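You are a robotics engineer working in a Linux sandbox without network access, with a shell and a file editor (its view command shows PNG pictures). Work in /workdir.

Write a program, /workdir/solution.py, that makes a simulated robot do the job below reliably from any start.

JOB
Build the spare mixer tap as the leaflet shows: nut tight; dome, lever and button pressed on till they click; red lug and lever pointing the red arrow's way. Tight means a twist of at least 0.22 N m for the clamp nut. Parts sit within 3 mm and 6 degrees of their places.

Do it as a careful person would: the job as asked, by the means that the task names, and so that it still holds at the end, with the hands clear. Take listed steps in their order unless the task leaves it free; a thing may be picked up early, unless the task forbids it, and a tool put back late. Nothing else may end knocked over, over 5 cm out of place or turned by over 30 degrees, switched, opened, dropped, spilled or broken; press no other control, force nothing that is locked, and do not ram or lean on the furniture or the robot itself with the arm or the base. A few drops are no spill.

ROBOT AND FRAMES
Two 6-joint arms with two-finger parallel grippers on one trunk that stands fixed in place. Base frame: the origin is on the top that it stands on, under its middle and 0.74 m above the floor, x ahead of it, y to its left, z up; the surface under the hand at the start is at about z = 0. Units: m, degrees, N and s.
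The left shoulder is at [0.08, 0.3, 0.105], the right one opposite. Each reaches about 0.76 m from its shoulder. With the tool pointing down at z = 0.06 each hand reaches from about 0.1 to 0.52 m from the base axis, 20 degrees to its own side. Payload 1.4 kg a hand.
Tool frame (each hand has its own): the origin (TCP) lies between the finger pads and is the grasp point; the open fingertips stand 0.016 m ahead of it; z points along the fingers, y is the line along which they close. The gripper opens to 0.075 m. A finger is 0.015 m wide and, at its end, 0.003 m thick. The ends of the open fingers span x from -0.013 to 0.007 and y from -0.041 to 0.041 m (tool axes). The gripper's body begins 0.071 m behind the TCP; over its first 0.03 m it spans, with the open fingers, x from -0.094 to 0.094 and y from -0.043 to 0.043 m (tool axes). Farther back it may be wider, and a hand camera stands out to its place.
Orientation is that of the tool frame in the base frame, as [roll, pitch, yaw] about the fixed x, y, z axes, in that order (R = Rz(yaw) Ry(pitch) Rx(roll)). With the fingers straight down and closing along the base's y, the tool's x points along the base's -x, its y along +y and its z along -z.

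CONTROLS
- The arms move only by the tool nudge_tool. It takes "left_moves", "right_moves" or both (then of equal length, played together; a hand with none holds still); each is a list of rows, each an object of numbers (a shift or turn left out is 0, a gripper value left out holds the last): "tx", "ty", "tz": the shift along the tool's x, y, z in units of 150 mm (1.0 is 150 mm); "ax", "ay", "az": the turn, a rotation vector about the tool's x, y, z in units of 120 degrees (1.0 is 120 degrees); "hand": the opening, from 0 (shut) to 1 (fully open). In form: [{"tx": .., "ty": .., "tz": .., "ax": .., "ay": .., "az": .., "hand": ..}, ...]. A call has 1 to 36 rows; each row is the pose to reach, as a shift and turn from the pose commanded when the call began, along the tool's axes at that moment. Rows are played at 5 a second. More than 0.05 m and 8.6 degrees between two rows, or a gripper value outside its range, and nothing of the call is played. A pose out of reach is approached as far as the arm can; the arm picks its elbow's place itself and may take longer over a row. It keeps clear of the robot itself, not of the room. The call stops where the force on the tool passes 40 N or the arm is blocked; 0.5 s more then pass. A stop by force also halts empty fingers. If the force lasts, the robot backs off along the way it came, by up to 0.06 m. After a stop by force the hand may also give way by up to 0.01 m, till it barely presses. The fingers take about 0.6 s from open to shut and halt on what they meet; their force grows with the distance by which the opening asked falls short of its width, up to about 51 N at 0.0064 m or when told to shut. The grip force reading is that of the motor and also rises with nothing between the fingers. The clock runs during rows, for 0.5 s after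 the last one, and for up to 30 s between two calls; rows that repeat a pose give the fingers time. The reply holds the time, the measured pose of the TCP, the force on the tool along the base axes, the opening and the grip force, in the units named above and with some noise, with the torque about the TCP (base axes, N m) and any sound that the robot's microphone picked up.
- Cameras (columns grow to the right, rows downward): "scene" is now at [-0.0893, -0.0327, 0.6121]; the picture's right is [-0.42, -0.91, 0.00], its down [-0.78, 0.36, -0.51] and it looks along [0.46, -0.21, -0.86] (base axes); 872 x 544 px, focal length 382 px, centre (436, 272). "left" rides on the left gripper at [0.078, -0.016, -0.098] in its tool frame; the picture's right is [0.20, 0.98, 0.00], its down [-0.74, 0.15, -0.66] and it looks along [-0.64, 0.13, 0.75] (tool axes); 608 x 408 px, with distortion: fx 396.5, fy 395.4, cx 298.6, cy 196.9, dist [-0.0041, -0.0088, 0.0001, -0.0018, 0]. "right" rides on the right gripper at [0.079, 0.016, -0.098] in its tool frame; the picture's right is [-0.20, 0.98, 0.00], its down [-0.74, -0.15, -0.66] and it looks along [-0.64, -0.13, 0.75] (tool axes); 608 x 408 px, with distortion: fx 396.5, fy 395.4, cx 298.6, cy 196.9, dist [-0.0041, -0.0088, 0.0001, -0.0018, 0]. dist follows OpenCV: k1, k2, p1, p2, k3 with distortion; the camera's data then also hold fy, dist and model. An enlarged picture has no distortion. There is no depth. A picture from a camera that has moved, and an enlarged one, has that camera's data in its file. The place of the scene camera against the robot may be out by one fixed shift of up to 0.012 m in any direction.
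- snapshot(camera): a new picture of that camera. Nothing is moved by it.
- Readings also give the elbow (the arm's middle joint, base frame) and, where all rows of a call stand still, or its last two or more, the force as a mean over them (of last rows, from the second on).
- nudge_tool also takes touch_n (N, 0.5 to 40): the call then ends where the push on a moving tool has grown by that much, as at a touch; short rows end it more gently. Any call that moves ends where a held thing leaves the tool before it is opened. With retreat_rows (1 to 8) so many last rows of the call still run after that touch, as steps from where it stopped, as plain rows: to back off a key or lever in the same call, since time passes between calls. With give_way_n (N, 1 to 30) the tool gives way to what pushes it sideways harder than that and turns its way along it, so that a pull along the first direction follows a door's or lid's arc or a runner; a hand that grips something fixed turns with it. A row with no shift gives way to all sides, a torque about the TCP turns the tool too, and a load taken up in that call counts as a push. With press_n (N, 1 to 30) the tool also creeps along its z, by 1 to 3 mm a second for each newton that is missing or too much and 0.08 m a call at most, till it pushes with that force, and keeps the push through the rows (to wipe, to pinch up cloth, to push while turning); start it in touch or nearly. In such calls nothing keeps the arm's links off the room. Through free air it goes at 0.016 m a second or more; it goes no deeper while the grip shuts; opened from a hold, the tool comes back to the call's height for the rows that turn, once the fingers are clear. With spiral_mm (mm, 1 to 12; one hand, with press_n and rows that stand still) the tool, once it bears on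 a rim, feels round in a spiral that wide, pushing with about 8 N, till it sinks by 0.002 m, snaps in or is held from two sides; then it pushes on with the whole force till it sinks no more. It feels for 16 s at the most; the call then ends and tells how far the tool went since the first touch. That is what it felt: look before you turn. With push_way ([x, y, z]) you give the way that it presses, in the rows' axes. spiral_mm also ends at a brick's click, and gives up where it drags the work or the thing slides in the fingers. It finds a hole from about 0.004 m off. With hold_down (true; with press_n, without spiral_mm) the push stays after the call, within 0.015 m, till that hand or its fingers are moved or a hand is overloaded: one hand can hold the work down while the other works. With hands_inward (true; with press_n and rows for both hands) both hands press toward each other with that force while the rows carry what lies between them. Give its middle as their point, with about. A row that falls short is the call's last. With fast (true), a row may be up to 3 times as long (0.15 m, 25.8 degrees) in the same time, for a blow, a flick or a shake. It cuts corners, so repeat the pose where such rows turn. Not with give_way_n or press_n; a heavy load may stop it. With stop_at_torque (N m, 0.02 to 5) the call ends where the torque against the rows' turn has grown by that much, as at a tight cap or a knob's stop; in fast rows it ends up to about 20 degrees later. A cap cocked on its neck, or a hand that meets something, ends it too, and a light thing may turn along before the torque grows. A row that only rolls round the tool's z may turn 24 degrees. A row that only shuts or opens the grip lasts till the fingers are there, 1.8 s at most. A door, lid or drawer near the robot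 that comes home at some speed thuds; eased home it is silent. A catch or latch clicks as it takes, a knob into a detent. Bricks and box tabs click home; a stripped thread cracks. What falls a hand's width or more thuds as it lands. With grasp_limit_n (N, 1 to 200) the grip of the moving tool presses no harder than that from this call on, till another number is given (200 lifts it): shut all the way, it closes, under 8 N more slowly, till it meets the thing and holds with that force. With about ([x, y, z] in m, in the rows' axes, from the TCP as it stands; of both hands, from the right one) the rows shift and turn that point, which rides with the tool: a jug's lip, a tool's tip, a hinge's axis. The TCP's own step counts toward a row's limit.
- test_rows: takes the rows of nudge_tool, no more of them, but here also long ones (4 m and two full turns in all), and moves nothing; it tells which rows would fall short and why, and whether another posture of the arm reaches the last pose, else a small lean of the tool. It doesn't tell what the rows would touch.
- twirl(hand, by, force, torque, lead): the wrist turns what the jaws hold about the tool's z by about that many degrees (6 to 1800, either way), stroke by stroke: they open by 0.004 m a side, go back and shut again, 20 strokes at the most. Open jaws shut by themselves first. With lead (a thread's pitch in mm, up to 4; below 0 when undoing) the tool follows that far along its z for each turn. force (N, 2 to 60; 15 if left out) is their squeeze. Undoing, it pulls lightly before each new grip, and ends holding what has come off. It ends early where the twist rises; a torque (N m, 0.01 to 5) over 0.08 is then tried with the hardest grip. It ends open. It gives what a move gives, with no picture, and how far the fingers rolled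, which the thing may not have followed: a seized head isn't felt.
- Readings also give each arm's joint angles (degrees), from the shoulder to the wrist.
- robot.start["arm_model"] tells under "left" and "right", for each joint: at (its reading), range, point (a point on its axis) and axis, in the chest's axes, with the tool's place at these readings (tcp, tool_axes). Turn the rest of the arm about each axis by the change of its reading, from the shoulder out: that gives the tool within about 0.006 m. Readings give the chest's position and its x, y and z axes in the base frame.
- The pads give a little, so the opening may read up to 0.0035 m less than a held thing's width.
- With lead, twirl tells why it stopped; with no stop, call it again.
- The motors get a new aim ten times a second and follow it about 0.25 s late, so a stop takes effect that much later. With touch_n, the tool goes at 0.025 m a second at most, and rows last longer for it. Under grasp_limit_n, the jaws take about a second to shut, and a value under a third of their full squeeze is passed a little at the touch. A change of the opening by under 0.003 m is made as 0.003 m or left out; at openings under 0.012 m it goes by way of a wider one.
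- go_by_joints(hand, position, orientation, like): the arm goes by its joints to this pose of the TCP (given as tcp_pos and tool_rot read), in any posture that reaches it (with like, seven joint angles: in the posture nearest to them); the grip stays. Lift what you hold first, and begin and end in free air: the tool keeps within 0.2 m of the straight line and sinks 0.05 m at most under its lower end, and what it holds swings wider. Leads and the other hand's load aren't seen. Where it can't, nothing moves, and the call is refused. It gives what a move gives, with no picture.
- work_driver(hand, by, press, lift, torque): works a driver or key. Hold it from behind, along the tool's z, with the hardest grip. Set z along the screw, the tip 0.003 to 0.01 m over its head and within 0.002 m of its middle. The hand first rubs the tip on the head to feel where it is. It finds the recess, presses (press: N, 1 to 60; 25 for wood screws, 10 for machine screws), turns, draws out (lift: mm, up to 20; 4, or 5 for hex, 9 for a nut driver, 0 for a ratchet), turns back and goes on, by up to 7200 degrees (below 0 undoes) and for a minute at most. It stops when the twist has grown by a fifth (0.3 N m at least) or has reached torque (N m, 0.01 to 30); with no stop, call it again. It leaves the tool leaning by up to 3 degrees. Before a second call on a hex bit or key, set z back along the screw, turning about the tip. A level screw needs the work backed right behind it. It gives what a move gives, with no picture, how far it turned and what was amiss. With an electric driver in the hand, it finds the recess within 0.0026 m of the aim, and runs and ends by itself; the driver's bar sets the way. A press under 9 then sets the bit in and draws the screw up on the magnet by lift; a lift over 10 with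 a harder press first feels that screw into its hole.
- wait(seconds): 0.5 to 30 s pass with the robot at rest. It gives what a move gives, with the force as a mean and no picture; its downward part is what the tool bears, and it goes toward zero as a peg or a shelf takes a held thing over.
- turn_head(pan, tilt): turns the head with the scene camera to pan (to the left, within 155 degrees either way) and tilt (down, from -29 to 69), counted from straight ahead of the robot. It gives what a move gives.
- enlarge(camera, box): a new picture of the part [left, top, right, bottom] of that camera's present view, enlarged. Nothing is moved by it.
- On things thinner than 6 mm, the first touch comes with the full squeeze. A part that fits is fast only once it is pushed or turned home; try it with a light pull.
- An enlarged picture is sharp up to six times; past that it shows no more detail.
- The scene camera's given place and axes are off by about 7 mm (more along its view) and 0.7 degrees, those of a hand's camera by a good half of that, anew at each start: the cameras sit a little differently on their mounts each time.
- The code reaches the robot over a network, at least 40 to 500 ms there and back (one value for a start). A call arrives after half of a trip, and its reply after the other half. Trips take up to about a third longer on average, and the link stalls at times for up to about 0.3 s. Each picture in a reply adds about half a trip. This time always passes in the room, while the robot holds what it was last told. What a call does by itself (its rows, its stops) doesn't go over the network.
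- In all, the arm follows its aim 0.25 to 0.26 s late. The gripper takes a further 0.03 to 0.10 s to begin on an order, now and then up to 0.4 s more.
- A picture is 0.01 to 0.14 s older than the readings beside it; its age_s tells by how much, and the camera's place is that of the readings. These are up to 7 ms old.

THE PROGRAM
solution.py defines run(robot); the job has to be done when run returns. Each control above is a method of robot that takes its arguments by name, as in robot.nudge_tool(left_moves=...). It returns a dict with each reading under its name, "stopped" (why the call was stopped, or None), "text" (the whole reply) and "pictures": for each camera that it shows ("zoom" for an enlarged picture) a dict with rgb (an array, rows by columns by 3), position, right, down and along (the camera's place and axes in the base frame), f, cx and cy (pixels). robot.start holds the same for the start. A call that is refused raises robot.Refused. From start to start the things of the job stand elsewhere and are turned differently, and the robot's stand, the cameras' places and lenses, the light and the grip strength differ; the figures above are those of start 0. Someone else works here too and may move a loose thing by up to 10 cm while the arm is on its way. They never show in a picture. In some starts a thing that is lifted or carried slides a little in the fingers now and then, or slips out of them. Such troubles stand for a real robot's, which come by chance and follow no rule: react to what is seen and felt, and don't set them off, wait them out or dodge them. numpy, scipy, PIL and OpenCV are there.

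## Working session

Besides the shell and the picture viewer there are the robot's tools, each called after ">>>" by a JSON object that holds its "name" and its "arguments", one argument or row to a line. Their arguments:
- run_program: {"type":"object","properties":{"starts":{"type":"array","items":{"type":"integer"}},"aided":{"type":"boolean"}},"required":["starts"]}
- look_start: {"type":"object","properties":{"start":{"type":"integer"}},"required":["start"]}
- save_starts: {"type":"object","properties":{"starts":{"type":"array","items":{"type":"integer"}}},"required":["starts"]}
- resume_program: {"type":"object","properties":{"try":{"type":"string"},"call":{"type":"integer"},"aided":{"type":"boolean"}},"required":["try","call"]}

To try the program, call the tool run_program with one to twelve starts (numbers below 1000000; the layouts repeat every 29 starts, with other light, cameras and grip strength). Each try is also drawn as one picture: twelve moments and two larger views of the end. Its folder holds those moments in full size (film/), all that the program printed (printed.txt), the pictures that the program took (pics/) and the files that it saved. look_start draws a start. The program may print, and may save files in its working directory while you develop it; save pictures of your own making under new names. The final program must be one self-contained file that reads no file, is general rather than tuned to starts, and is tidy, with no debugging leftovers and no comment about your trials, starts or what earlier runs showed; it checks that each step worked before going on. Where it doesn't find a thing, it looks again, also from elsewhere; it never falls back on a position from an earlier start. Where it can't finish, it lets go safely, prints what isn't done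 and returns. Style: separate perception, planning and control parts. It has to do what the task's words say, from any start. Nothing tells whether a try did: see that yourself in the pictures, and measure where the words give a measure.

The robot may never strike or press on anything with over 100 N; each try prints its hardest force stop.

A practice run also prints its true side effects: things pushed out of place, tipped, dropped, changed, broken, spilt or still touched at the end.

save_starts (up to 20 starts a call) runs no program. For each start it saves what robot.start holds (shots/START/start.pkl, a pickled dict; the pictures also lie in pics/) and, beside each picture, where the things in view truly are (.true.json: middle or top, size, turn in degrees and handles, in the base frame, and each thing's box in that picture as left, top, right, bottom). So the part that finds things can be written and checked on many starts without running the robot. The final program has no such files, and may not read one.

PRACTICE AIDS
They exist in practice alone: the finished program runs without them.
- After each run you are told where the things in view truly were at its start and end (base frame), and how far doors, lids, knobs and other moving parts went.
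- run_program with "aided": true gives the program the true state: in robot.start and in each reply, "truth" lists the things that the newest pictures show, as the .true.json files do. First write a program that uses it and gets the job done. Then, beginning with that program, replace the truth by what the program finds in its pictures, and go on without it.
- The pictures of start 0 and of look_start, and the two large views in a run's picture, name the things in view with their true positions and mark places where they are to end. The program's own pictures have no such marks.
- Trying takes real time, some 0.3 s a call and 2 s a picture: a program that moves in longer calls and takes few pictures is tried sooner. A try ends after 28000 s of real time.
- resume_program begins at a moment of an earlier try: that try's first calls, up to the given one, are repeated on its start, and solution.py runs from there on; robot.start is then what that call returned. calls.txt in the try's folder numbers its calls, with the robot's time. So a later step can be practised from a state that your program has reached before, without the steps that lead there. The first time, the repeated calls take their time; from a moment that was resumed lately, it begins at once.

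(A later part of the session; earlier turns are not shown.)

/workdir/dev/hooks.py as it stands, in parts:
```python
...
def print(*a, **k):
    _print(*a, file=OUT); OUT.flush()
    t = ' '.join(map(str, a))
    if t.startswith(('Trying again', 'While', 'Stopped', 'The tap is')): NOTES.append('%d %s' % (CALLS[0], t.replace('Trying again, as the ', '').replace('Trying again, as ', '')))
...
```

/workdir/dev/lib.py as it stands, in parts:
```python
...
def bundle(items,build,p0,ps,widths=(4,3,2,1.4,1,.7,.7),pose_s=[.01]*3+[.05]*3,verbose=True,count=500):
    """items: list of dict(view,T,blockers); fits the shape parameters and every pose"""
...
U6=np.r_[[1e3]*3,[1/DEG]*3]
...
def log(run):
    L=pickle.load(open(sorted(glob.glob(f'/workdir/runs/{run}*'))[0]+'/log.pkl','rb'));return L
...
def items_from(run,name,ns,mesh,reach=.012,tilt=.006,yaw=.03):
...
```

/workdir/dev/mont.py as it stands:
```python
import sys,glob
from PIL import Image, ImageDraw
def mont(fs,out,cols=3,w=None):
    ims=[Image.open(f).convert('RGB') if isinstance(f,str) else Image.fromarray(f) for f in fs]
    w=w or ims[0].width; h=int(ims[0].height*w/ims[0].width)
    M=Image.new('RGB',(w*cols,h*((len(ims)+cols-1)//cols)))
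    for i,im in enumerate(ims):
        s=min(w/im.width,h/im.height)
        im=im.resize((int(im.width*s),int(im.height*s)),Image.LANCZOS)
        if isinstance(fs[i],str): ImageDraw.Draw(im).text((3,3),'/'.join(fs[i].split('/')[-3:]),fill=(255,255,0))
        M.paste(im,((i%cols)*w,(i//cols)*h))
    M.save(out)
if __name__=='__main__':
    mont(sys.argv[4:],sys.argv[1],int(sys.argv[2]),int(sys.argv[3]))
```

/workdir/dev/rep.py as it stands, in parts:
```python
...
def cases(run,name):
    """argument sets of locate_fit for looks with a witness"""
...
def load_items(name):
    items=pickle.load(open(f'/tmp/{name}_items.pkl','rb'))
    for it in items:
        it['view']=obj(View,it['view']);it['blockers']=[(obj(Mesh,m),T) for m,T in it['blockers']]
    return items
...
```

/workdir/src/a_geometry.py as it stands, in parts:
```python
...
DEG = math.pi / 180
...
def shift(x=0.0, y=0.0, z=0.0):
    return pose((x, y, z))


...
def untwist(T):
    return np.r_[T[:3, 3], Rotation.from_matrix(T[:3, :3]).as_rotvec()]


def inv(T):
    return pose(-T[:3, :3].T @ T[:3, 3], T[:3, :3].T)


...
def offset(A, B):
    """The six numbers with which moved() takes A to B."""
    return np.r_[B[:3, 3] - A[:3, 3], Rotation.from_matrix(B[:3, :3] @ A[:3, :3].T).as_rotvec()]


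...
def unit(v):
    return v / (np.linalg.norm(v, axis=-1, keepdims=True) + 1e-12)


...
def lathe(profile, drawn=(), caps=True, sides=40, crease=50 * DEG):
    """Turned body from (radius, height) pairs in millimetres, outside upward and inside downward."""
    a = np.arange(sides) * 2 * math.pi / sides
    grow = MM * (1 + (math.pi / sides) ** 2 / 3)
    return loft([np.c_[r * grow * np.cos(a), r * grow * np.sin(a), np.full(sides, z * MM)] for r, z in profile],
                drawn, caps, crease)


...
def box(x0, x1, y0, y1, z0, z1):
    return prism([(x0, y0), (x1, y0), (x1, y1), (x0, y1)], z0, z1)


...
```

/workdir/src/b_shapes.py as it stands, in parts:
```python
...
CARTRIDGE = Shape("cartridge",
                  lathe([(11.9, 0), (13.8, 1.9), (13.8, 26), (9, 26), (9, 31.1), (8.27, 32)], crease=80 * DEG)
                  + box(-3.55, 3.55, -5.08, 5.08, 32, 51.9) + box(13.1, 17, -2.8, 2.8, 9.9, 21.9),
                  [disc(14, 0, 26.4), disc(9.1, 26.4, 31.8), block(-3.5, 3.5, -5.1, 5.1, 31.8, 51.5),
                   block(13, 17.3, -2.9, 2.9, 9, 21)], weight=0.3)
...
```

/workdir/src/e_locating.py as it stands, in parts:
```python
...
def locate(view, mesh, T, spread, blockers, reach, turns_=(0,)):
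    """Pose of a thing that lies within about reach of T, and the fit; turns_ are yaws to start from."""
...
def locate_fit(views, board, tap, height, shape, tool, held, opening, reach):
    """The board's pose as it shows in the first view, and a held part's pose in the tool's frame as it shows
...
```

View /tmp/m.png

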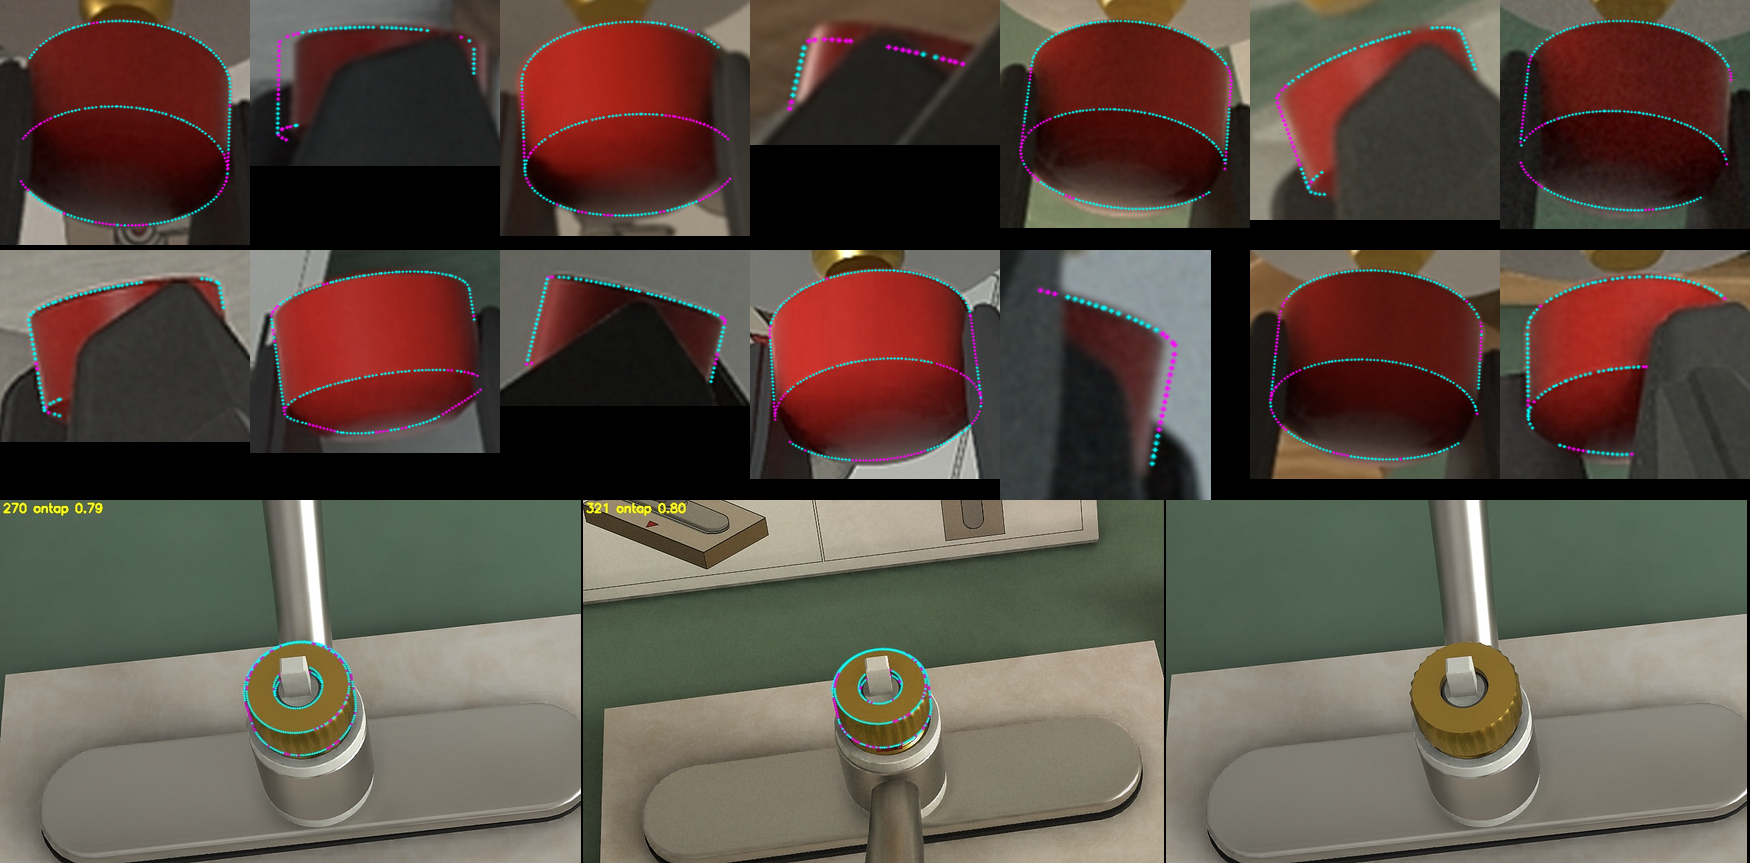

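```bash
cd /workdir/dev; cat > lv4.py <<'E'
from rep import *
import lib
name=sys.argv[1];got=[]
_t=lib.triangulate
def tri(s,sh,h):
    r=_t(s,sh,h);got.append((s,h,r));return r
lib.triangulate=tri
for st in (33,35,37,39,40,41,45,48,51):
    for c in cases('020_start%d'%st,name)[:4]:
        n=len(got);t=time.process_time();seen,found=lib.locate_fit(c['views'],c['board'],c['tap'],c['height'],c['shape'],c['tool'],c['held'],c['opening'],.003)
        if len(got)==n:print(st,c['n'],'none');continue
        s,h,(held,fit)=got[-1];ray=unit(h[:3,3]-inv(s[0].tool)[:3,3])
        print(st,c['n'],np.round(fit.supports,2),fit.count,'depth %.1f'%((held[:3,3]-h[:3,3])@ray*1e3),'vs old',(offset(c['held'],held)*U6).round(1),'on tap',(untwist(inv(seen)@c['tool']@held)*U6).round(1),'%.1fs'%(time.process_time()-t))
E
python lv4.py lever;  python lv4.py cartridge
```

```text
33 368 [0.75 0.57] 416 depth -1.6 vs old [ 1.6 -0.4 -2.  -0.   0.2 -0.4] on tap [  2.7  -0.3 163.8  -0.1  -0.6   0.7] 1.8s
33 373 [0.78 0.59] 430 depth -1.0 vs old [ 0.7 -0.1 -0.9 -0.2  0.2  0.2] on tap [  1.1  -0.8 163.1  -0.4  -0.3  -0.3] 1.9s
35 383 [0.58 0.79] 364 depth -3.0 vs old [ 3.5  1.  -4.8  0.1  0.1  0.8] on tap [ -3.6  -2.2 166.6   0.4  -0.3  -1. ] 1.9s
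35 388 [0.58 0.83] 367 depth -2.5 vs old [-0.  -0.5 -0.   1.1  0.2 -0.2] on tap [  1.3   0.1 163.1  -0.9  -0.5  -0.2] 1.8s
35 392 [0.59 0.78] 357 depth -2.9 vs old [ 1.7  0.4 -0.9  1.8  0.9  0.1] on tap [ -1.7  -0.5 162.7  -2.    0.1  -0.7] 2.0s
35 397 [0.6  0.78] 364 depth -3.0 vs old [ 3.4  1.  -4.6  0.2  0.3  0.7] on tap [ -5.4  -1.6 166.1  -0.1   0.1  -0.7] 2.0s
37 435 [0.41 0.89] 387 depth -2.9 vs old [ 2.6  1.3 -4.1 -2.3  0.2  1.4] on tap [  4.   -0.6 166.3  -2.6  -0.7  -0.3] 2.0s
37 440 [0.54 0.61] 347 depth -1.9 vs old [ 1.   0.4 -1.1 -0.5  0.4  0.2] on tap [  1.1   0.1 164.5  -0.6  -0.6   0. ] 1.9s
37 443 [0.35 0.79] 337 depth -2.1 vs old [-0.9  0.8 -0.7 -2.2 -2.1  1.7] on tap [ -0.8  -0.  161.6  -2.5   1.3  -0.5] 2.0s
39 626 [0.89 0.65] 391 depth 0.0 vs old [ 1.3  0.4 -1.3  2.1  0.3  6.5] on tap [  0.2   1.5 162.9   0.9  -0.2  -6.7] 1.4s
39 629 [0.72 0.61] 323 depth -1.7 vs old [ 2.8  0.7 -2.8  0.4  1.5  2.8] on tap [ -1.2   1.4 164.1   1.6   0.8  -3.1] 1.9s
39 632 [0.73 0.65] 333 depth -1.9 vs old [ 2.7  1.  -1.9 -0.5  2.5  2.7] on tap [ -1.4   2.7 163.4   2.6   1.1  -2.4] 1.8s
39 665 [0.68 0.77] 356 depth -1.9 vs old [ 2.8  0.5 -3.3 -0.1  0.6 -0.2] on tap [ -1.8   3.3 168.    0.3   0.1   0.4] 1.3s
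40 516 [0.73 0.22] 264 depth -0.5 vs old [ 2.3  0.4 -2.4 -0.3  1.1 -0.7] on tap [ -4.   -1.4 165.1  -0.6   1.2   0.7] 1.9s
40 520 [0.8  0.26] 297 depth 0.7 vs old [ 1.7  0.5 -1.3 -1.1  1.6 -0.8] on tap [ -1.9  -1.3 163.6  -0.3   1.6   0.9] 1.9s
40 553 [0.79 0.3 ] 293 depth 0.3 vs old [ 2.1  1.  -1.8 -2.   1.6 -0.5] on tap [ -3.9   0.  165.3   0.7   2.1   1.3] 2.0s
40 558 [0.81 0.3 ] 293 depth -1.2 vs old [ 2.9  0.8 -3.3 -0.8  1.2 -0.3] on tap [ -3.1  -1.7 165.7  -0.5   1.3   0.5] 2.0s
41 418 [0.71 0.39] 347 depth -1.7 vs old [ 1.5  0.4 -1.7 -0.5  0.7  0. ] on tap [  2.5   0.3 164.6  -0.2  -0.7   0.3] 2.0s
45 429 [0.69 0.62] 355 depth -2.6 vs old [ 2.2 -1.1 -3.   0.9  0.1 -0.7] on tap [  2.6   2.5 165.4   1.2   0.4   0.5] 2.0s
45 434 [0.69 0.68] 376 depth -2.1 vs old [-0.2 -1.1  0.8  2.2  0.7  0.1] on tap [ -1.3  -0.1 161.2   2.1   0.4  -0.8] 1.6s
48 442 [0.8  0.64] 414 depth -1.6 vs old [ 1.6  0.5 -2.2  0.2 -0.4  0.3] on tap [  1.5   1.8 162.7  -0.3  -0.3  -0.4] 1.3s
51 396 [0.75 0.52] 388 depth -1.6 vs old [ 0.7  0.2 -0.8 -0.1  0.5 -0.2] on tap [  1.2  -1.1 164.4   0.2  -0.7   0.2] 2.0s
51 401 [0.76 0.52] 394 depth -1.7 vs old [-0.  -0.   0.  -0.1  0.3 -0.1] on tap [  0.3  -0.7 164.7  -0.2  -0.1   0.5] 2.0s
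51 406 [0.75 0.55] 398 depth -1.7 vs old [-0.   0.  -0.3 -0.1 -0.3  0.3] on tap [  0.5   0.9 162.7  -0.4  -0.   -0.1] 1.9s
33 230 [0.74 0.4 ] 327 depth 0.2 vs old [ 2.9 -0.6 -3.   0.4  4.3 -0.6] on tap [  3.8   0.9 135.2   0.6  -4.3   0.5] 1.6s
33 235 [0.76 0.42] 348 depth 0.2 vs old [ 1.6 -0.1  0.5  0.4  2.5 -0.2] on tap [  1.4  -0.5 132.4   0.3  -2.5  -0. ] 1.6s
35 231 [0.71 0.71] 346 depth -0.8 vs old [ 2.7  0.7 -2.7 -0.2  2.9  1.6] on tap [ -2.8   0.9 133.1   0.6   3.   -1.3] 1.4s
35 236 [0.72 0.62] 334 depth -0.1 vs old [ 2.  -0.1  0.2  0.4  4.3  0.6] on tap [ -1.3   1.  132.7  -0.2   4.3  -0.6] 1.4s
35 241 [0.68 0.62] 339 depth -0.3 vs old [ 2.1  0.5 -0.8 -0.7  3.5  0.8] on tap [ -2.6  -0.7 132.9   0.8   3.7  -0.4] 1.5s
37 282 [0.79 0.57] 380 depth 0.1 vs old [ 2.1  0.3 -0.7 -0.2  2.1  0.8] on tap [  0.8   2.4 132.2   2.2  -0.5  -0.5] 1.6s
37 285 [0.8 0.6] 389 depth 0.2 vs old [ 2.4  0.4 -0.5 -0.7  5.4  0.4] on tap [  0.8   2.3 132.7   5.2  -0.8  -0. ] 1.6s
39 481 [0.86 0.43] 361 depth 0.3 vs old [ 2.7  0.3 -1.4 -0.2  5.3  0.9] on tap [ -1.1   3.5 131.5   5.9  -0.4  -0.4] 1.5s
39 485 [0.84 0.48] 374 depth 0.3 vs old [ 2.7  0.4 -1.4 -0.3  5.5  0.9] on tap [ -0.4   3.2 133.    5.7  -0.6  -0.8] 1.5s
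40 226 [0.75 0.71] 405 depth 0.2 vs old [ 2.3 -0.6 -1.6  1.   3.5  0.9] on tap [ -1.1   2.8 134.4   3.9   0.9  -1.3] 1.6s
40 229 [0.73 0.73] 410 depth 1.0 vs old [ 0.6 -0.1  0.2 -0.2  0.5 -1.5] on tap [ -0.9   0.  132.5   0.8   0.6   1.5] 1.5s
40 234 [0.72 0.77] 421 depth 0.7 vs old [ 1.3 -0.2 -0.1  0.3  1.6 -0.3] on tap [  0.9   1.1 133.7   1.6   0.3   0.5] 1.6s
41 293 [0.84 0.6 ] 390 depth -0.0 vs old [ 2.3  0.4 -2.1 -0.3  1.1 -0.9] on tap [  0.7   2.3 135.6   1.1  -0.2   1.1] 1.2s
41 296 [0.81 0.6 ] 383 depth 0.1 vs old [ 1.5  0.3  0.4 -0.1  1.7  1.5] on tap [  0.1   1.2 133.7   1.7  -0.7  -1.2] 1.7s
45 260 [0.71 0.57] 335 depth -0.3 vs old [ 2.5 -0.4 -1.8  0.3  3.8 -0.5] on tap [  3.7  -0.4 134.9   0.6  -3.8   0.5] 1.6s
48 268 [0.83 0.65] 427 depth 0.3 vs old [ 1.9  0.2 -2.4  0.8  0.6  0.4] on tap [  0.6   2.  133.8   0.5   0.3  -0.4] 1.5s
48 271 [0.81 0.71] 442 depth 0.5 vs old [ 1.9  0.3 -0.3  0.8  2.7  1.8] on tap [ -0.6   3.  135.2   2.4  -0.1  -2.1] 1.5s
48 276 [0.83 0.69] 443 depth 0.5 vs old [1.6 0.2 0.2 0.3 2.6 1.3] on tap [  0.5   0.5 133.6   2.7  -0.6  -0.9] 1.5s
51 244 [0.74 0.49] 344 depth -0.8 vs old [ 2.5  0.6 -2.3 -0.5  3.2  0.3] on tap [  3.    0.  134.2  -0.5  -3.3   0. ] 1.7s
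51 249 [0.74 0.45] 335 depth -0.9 vs old [ 1.7  0.3 -0.1 -0.3  1.6 -0.1] on tap [  2.4   1.8 131.8  -0.4  -1.6   0.2] 1.6s
51 253 [0.71 0.53] 350 depth -0.9 vs old [ 2.4  0.5 -1.6 -0.5  3.5  0.3] on tap [  2.7  -0.5 135.4  -0.5  -3.6   0.1] 1.7s
51 256 [0.75 0.49] 355 depth -0.6 vs old [ 1.6  0.2  0.5 -0.3  2.  -0.1] on tap [  2.   -0.7 131.6  -0.5  -2.6  -0.1] 1.7s
```

```bash
cd /workdir; cat src/g_control.py | sed -n 1,245p
```

```text
# ======================================================================================
# CONTROL: the robot's calls, and moving one hand along joint paths
# ======================================================================================

ROW_KEYS = ("tx", "ty", "tz", "ax", "ay", "az")
ROW_UNITS = np.array([0.15] * 3 + [120 * DEG] * 3)
ROW_SHIFT, ROW_TURN, ROWS_PER_CALL = 0.04, 7.2 * DEG, 24
FRICTION_LAG = np.array([0.15, 0.24, 0.22, 0.22, 0.22, 0.22]) * DEG


class Trouble(Exception):
    """A step did not work out."""


class Stopped(Trouble):
    """The robot ended a move early."""


class Missing(Trouble):
    """A thing is not where it was."""


class Awkward(Trouble):
    """A part lies badly in the fingers."""


class Rig:
    """The robot, with its newest readings and the number of clicks heard."""

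    def __init__(self, robot):
        self.robot, self.readings, self.clicks, self.hands = robot, dict(robot.start), 0, []
        self.lenses = {name: View(picture) for name, picture in robot.start["pictures"].items()}

    def call(self, name, **arguments):
        try:
            reply = getattr(self.robot, name)(**arguments)
        except self.robot.Refused as refusal:
            raise Trouble(f"{name} was refused: {refusal}")
        self.readings.update(reply)
        heard = reply["text"].partition("heard:")[2].partition("\n")[0]
        self.clicks += "snap" in heard or "click" in heard
        return reply

    def picture(self, camera, around=None):
        """A new view, enlarged round some points in the camera's frame if they are given."""
        if around is None:
            return View(self.call("snapshot", camera=camera)["pictures"][camera])
        lens = self.lenses[camera]
        size = np.array([lens.width, lens.height], float)
        uv = np.clip(lens.pixels(around.reshape(-1, 3)), 0, size)
        half = size / 2 * np.clip((np.ptp(uv, axis=0) / size).max(), 1 / 6, 1)
        middle = np.clip((uv.min(0) + uv.max(0)) / 2, half, size - half)
        box_ = [int(round(v)) for v in (*(middle - half), *(middle + half))]
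        return View(self.call("enlarge", camera=camera, box=box_)["pictures"]["zoom"])


class Head:
    """The scene camera; errors tell how it truly sits against its told pose, at each pan and tilt."""

    def __init__(self, rig):
        self.rig, self.errors, self.angles = rig, {}, None
        self.told = rig.lenses["scene"].told

    def camera(self):
        return self.told @ self.errors.get(self.angles, next(iter(self.errors.values()), np.eye(4)))

    def turn(self, pan, tilt):
        """Turns to these degrees, and gives the whole view."""
        if self.angles != (pan, tilt):
            self.rig.call("turn_head", pan=pan, tilt=tilt)
            self.angles = pan, tilt
        return self.picture()

    def picture(self, around=None):
        """A new view, enlarged round some points in the base frame."""
        view = self.rig.picture("scene", None if around is None else apply(inv(self.camera()), around))
        self.told = view.told
        view.T = self.camera()
        return view


class Hand:
    """Moves one arm. Joints are as the robot reads them; poses are true ones, by the arm's model.
    load is the thing in the fingers, held its pose in the tool's frame and width the opening when it was taken."""

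    def __init__(self, rig, side):
        self.rig, self.side = rig, side
        self.arm = ArmModel(side, inv(self.read_pose()) @ rig.lenses[side].told)
        self.load = self.held = self.width = None
        self.resume()
        rig.hands.append(self)

    def resume(self):
        """Takes the measured pose as the commanded one, as the robot does after a stop."""
        self.aim, self.goal, self.trim, self.push = self.read_pose(), self.q(), np.zeros(6), np.zeros(6)
        self.doubt = 2 * self.scatter()

    def scatter(self):
        """Covariance of the pose at which friction lets the tool come to rest."""
        J = jacobian(self.goal, np.zeros(3)) * FRICTION_LAG[:, None]
        return J.T @ J + np.diag([0.4 * MM] * 3 + [0.001] * 3) ** 2

    def check_aim(self):
        """The commanded pose is known only as a sum of rows; each miss in free air corrects it a little."""
        base, scatter = ARM_BASES[self.side], self.scatter()
        gain = self.doubt @ np.linalg.inv(self.doubt + scatter)
        miss = untwist(forward(self.q())[0] @ inv(forward(self.goal)[0]))
        self.aim = base @ twist(gain @ miss) @ inv(base) @ self.aim
        self.doubt += 0.04 * scatter - gain @ self.doubt

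    def reading(self, name):
        return np.array(self.rig.readings[f"{self.side}_{name}"], float)

    def read_pose(self):
        return pose(self.reading("tcp_pos"),
                    Rotation.from_euler("xyz", self.reading("tool_rot"), degrees=True).as_matrix())

    def q(self):
        return inverse(inv(ARM_BASES[self.side]) @ self.read_pose(), stretch=True)

    def tool(self):
        return self.arm.tool(self.q())

    def camera(self):
        return self.tool() @ self.arm.mount

    def part(self):
        return self.tool() @ self.held

    def landing(self, T, level):
        """The pose T of the held part, or as much above it as the fingertips would reach below a level."""
        return raised(T, dip(T @ inv(self.held), level))

    def opening(self):
        return float(self.reading("opening"))

    def picture(self, around=None):
        """A new view from the hand's camera, enlarged round some points in the base frame."""
        view = self.rig.picture(self.side, None if around is None else apply(inv(self.camera()), around))
        view.T = self.camera()
        return view

    def nudge(self, poses, opening=None, **options):
        """One call through commanded poses."""
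        rows = [dict(zip(ROW_KEYS, map(float, untwist(inv(self.aim) @ T) / ROW_UNITS))) for T in poses]
        if opening is not None:
            for row in rows:
                row["hand"] = float(np.clip(opening / FULL_OPENING, 0, 1))
        reply = self.rig.call("nudge_tool", **{f"{self.side}_moves": rows}, **options)
        self.aim, why = poses[-1], reply["stopped"] or ("out of reach" in reply["text"] and "out of reach")
        if why:
            for hand in self.rig.hands:
                hand.resume()
        if self.load is not None and self.opening() < self.width - min(0.004, self.width / 2):
            thing, self.load = self.load, None
            thing.T, thing.lost = self.part(), True
            raise Missing(f"the {thing.shape.name} slipped out of the fingers")
        if why:
            raise Stopped(f"the {self.side} arm was stopped: {why}")

    def command(self, q, push):
        """Joints to ask for so that the soft arm stands at q, bears its load and exerts the push
        (force and torque at the tool's origin, along the base's axes)."""
        if self.load is not None:
            lift = self.load.shape.weight * UP
            lever = self.arm.tool(q)[:3, :3] @ apply(self.held, self.load.shape.balance)
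            push = push + np.r_[lift, np.cross(lever, lift)]
        return q + self.trim + strain(q + self.arm.zeros, push)

    def follow(self, path, push=0.0, pace=1.0, hold=0, opening=None, rows=None, **options):
        """Glides through a dense path of joints while the push changes evenly to the one given."""
        if np.isnan(path).any():
            raise Trouble("a pose is out of reach")
        pushes = np.linspace(self.push, push + np.zeros(6), len(path) + 1)[1:]
        commands = []
        for q, step, wrench in zip(path, np.diff(path, axis=0, prepend=self.goal[None]), pushes):
            self.trim += (FRICTION_LAG * np.sign(step) - self.trim) * (1 - np.exp(-np.abs(step) / (0.5 * DEG)))
            commands.append(self.command(q, wrench))
        commands = np.clip(commands, np.minimum(JOINT_LOW, path), np.maximum(JOINT_HIGH, path))
        T = np.concatenate([[inv(ARM_BASES[self.side]) @ self.aim], forward(commands)[0]])
        commands = np.vstack([inverse(T[0], stretch=True), commands])
        turn = Rotation.from_matrix(T[1:, :3, :3] @ T[:-1, :3, :3].transpose(0, 2, 1)).magnitude()
        effort = np.maximum(np.linalg.norm(np.diff(T[:, :3, 3], axis=0), axis=1) / ROW_SHIFT, turn / ROW_TURN) / pace
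        effort = np.r_[0, np.cumsum(effort + 1e-9)]
        count = math.ceil(effort[-1] + 1.6) if effort[-1] > 0.4 else 1
        speeds = np.minimum(1, np.minimum(0.5 * (np.arange(count) + 1), 0.3 * (count - np.arange(count))))
        speeds = speeds if rows is None else np.ones(rows)
        marks = np.r_[np.cumsum(speeds) / speeds.sum(), np.ones(hold)] * effort[-1]
        poses = ARM_BASES[self.side] @ forward(np.array([np.interp(marks, effort, c) for c in commands.T]).T)[0]
        self.goal, self.push = path[-1], pushes[-1]
        for chunk in np.array_split(poses, math.ceil(len(poses) / ROWS_PER_CALL)):
            self.nudge(chunk, opening, **options)

    def through(self, corners, **options):
        self.follow(np.vstack([np.linspace(a, b, 25) for a, b in zip(corners, corners[1:])]), hold=1, **options)
        self.check_aim()

    def line(self, *targets, **options):
        """Moves the tool along straight lines through true poses."""
        stops = [self.arm.tool(self.goal), *targets]
        poses = [moved(A, share * offset(A, B)) for A, B in zip(stops, targets) for share in np.linspace(0, 1, 12)]
        self.follow(self.arm.joints(np.array(poses)), **options)

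    def miss(self, point=np.zeros(3)):
        """How far a point of the tool, and the tool's axes, are from where they should be."""
        return offset(self.tool() @ pose(point), self.arm.tool(self.goal) @ pose(point))

    def settle(self, within, upright, point=FINGERTIP, tries=3):
        """Closes in on the goal in free air till a point of the tool is within a distance of it, level and upright."""
        for _ in range(tries):
            miss = self.miss(point)
            if max(norm(miss[:2]), 0.04 * norm(miss[3:])) < within and abs(miss[2]) < upright:
                break
            miss[2] *= abs(miss[2]) > upright / 2
            wanted = moved(self.tool() @ pose(point), miss) @ pose(-point)
            self.trim = np.clip(self.trim + np.nan_to_num(self.arm.joints(wanted) - self.q()), -1.5 * DEG, 1.5 * DEG)
            self.follow(self.goal[None], self.push, hold=1)

    def pressing(self, force, point, torque=(0, 0, 0)):
        """The push with which the hand exerts a force at a point, and a torque."""
        return np.r_[force, np.cross(point - self.arm.tool(self.goal)[:3, 3], force) + torque]

    def fingers(self, opening, squeeze=None):
        """Opens or shuts the grip where it is."""
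        options = {} if squeeze is None else {"grasp_limit_n": squeeze}
        self.nudge([self.aim], opening, **options)
        return self.opening()
```

```bash
cd /workdir/dev; cat > ca2.py <<'E'
from rep import *
OLD=lathe([(14, 0), (14, 25.6), (13.2, 26.4), (9.1, 26.4), (9.1, 31), (8.3, 31.8)],drawn=(1,), crease=80 * DEG)+ box(-3.5, 3.5, -5.1, 5.1, 31.8, 51.5) + box(13, 17.3, -2.9, 2.9, 9, 21)
import re
for st in (33,35,37,39,40,41,45,48,51,55):
    ns=[int(m) for m in re.findall(r'\[(\d+) \d+s\] front cartridge',open(f'/workdir/runs/020_start{st}/out.txt').read())]
    L=log('020_start%d'%st);side={e['n']:e.get('side') for e in L}
    ns=[n for n in ns if side[n] in('left','right') and n>150]
    for n in ns[-1:]:
        row=[]
        for m in (OLD,CARTRIDGE.mesh):
            it=items_from('020_start%d'%st,'cartridge',[n],m,yaw=.2)[0];v=it['view']
            T,f=locate(v,m,it['T0'],[.004,.004,.004,.2,.2,.2],it['blockers'],.002)
            tool=v.T@inv(it['e']['mount']);up=tool[:3,:3].T@T[:3,2];up0=tool[:3,:3].T@np.array([0,0,1.])
            row.append('%.2f z %.1f tilt %s'%(f.support,T[2,3]*1e3,(np.cross(up0,up)/DEG).round(1)))
        print(st,n,row)
E
python ca2.py; grep -h -m1 -A12 "front cartridge" ../runs/020_start33/out.txt | head -0; for s in 33 35 37 39 40; do awk '/== .* cartridge/{f=1} f&&/ held /{print; exit}' ../runs/020_start$s/out.txt; done
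```

```text
33 219 ['0.72 z -0.7 tilt [ 0.1 -1.1 -0.1]', '0.73 z 0.9 tilt [ 0.1 -0.6 -0.1]']
35 220 ['0.81 z -0.4 tilt [ 0.1 -0.4 -0. ]', '0.77 z 1.2 tilt [ 0.1 -0.2 -0. ]']
37 271 ['0.76 z 1.9 tilt [ 0.8 -1.3 -0.4]', '0.75 z 2.7 tilt [ 0.7 -0.4 -0.3]']
39 466 ['0.84 z 0.7 tilt [-0.  -0.6  0. ]', '0.80 z 2.0 tilt [-0.1 -0.4  0.1]']
40 209 ['0.80 z -0.2 tilt [-0.3 -1.   0.1]', '0.76 z 0.9 tilt [-0.2 -0.9  0.1]']
41 277 ['0.83 z 0.2 tilt [ 0.  -0.6 -0. ]', '0.82 z 1.6 tilt [-0.1 -0.9  0. ]']
45 248 ['0.76 z 2.1 tilt [-0.1 -1.2  0. ]', '0.75 z 3.2 tilt [ 0.2  0.8 -0.1]']
48 255 ['0.88 z -0.2 tilt [ 0.7 -1.2 -0.6]', '0.83 z 0.9 tilt [ 0.6 -1.3 -0.5]']
51 233 ['0.76 z 0.9 tilt [ 0.3 -1.7 -0.1]', '0.74 z 2.0 tilt [ 0.1 -0.  -0. ]']
55 385 ['0.82 z -0.2 tilt [ 0.4 -1.1 -0.2]', '0.79 z 1.1 tilt [ 0.4 -1.1 -0.2]']
[226 400s] held 0.60 183 [-0.4   0.18 -1.41  0.15 -2.31 -0.23]
[226 355s] held 0.70 177 [-1.91  0.16  0.05  0.66 -2.04 -0.03]
[259 387s] held 0.79 235 [ 1.03 -0.2  -0.23  0.62 -0.76  0.33]
[475 600s] held 0.70 200 [ 0.44  0.3  -0.74  0.61 -2.5   0.09]
[196 368s] held 0.66 192 [-3.83 -0.06 -1.83  0.18 -3.01  0.44]
```

```bash
cd /workdir/dev; cat > ca3.py <<'E'
from rep import *
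items=load_items('cartridge')
def build(p):
    r,c0,z1,c1,z2,r2,z3,c2,z4,sx,sy,zt,lx,ly,l0,l1,ct=p
    return lathe([(r-ct,0),(r,c0),(r,z1),(r-c1,z2),(r2,z2),(r2,z3),(r2-c2,z4)],drawn=DR,crease=80*DEG)+box(-sx,sx,-sy,sy,z4,zt)+box(13.1,lx,-ly,ly,l0,l1)
for it in items: it['s']=[.002,.002,.004]+[.04]*3;it['T']=it['T']@shift(z=-.0005)
for st,n in ((33,219),(35,220),(37,271),(39,466),(40,209),(41,277),(45,248),(48,255),(51,233),(55,385)):
    it=items_from('020_start%d'%st,'cartridge',[n],CARTRIDGE.mesh,yaw=.2,tilt=.002)[0];it['s']=[.003]*3+[.001]*3;items.append(it)
T0=[it['T'] for it in items]
for DR in ((2,),(3,)):
    for it,T in zip(items,T0):it['T']=T
    p0=[13.8,1.5,25.6,.6,26.2,9,31,.8,31.9,3.55,5.08,51.9,17,2.8,9.9,21.9,1.5]
    ps=[0,.4,.6,.3,.6,.3,.6,.3,.6,.3,.3,1,.3,.3,.6,.6,.4]
    p=bundle(items,build,p0,ps,widths=(6,5,4,4,3,3,2,1.4,1,1,.7,.7))
    print(np.mean([it['support'] for it in items]))
E
python ca3.py
```

```text
p [13.8   2.14 25.87  0.09 25.78  8.94 31.37  1.32 32.42  3.52  4.98 51.62 16.91  2.83 10.27 21.92  2.03] 
 sd [0.   0.05 0.05 0.02 0.05 0.01 0.06 0.06 0.05 0.01 0.01 0.05 0.01 0.01 0.06 0.05 0.07] 
 support [0.69 0.85 0.66 0.88 0.76 0.69 0.82 0.73 0.76 0.88 0.8  0.72 0.66 0.84 0.79 0.68 0.76 0.78 0.8  0.75 0.8  0.83 0.83 0.84 0.82 0.84 0.84 0.84 0.83 0.84]
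0.7864796856715082
p [13.8   2.1  25.88  0.02 25.84  8.97 31.3   0.51 31.77  3.52  5.   51.6  16.93  2.81 10.03 21.89  1.92] 
 sd [0.   0.05 0.05 0.01 0.05 0.01 0.06 0.05 0.05 0.01 0.01 0.05 0.01 0.01 0.06 0.05 0.06] 
 support [0.71 0.87 0.74 0.85 0.78 0.72 0.83 0.76 0.75 0.9  0.78 0.78 0.69 0.84 0.8  0.72 0.79 0.81 0.82 0.8  0.75 0.82 0.82 0.83 0.8  0.85 0.82 0.82 0.82 0.82]
0.7961126945859455
```

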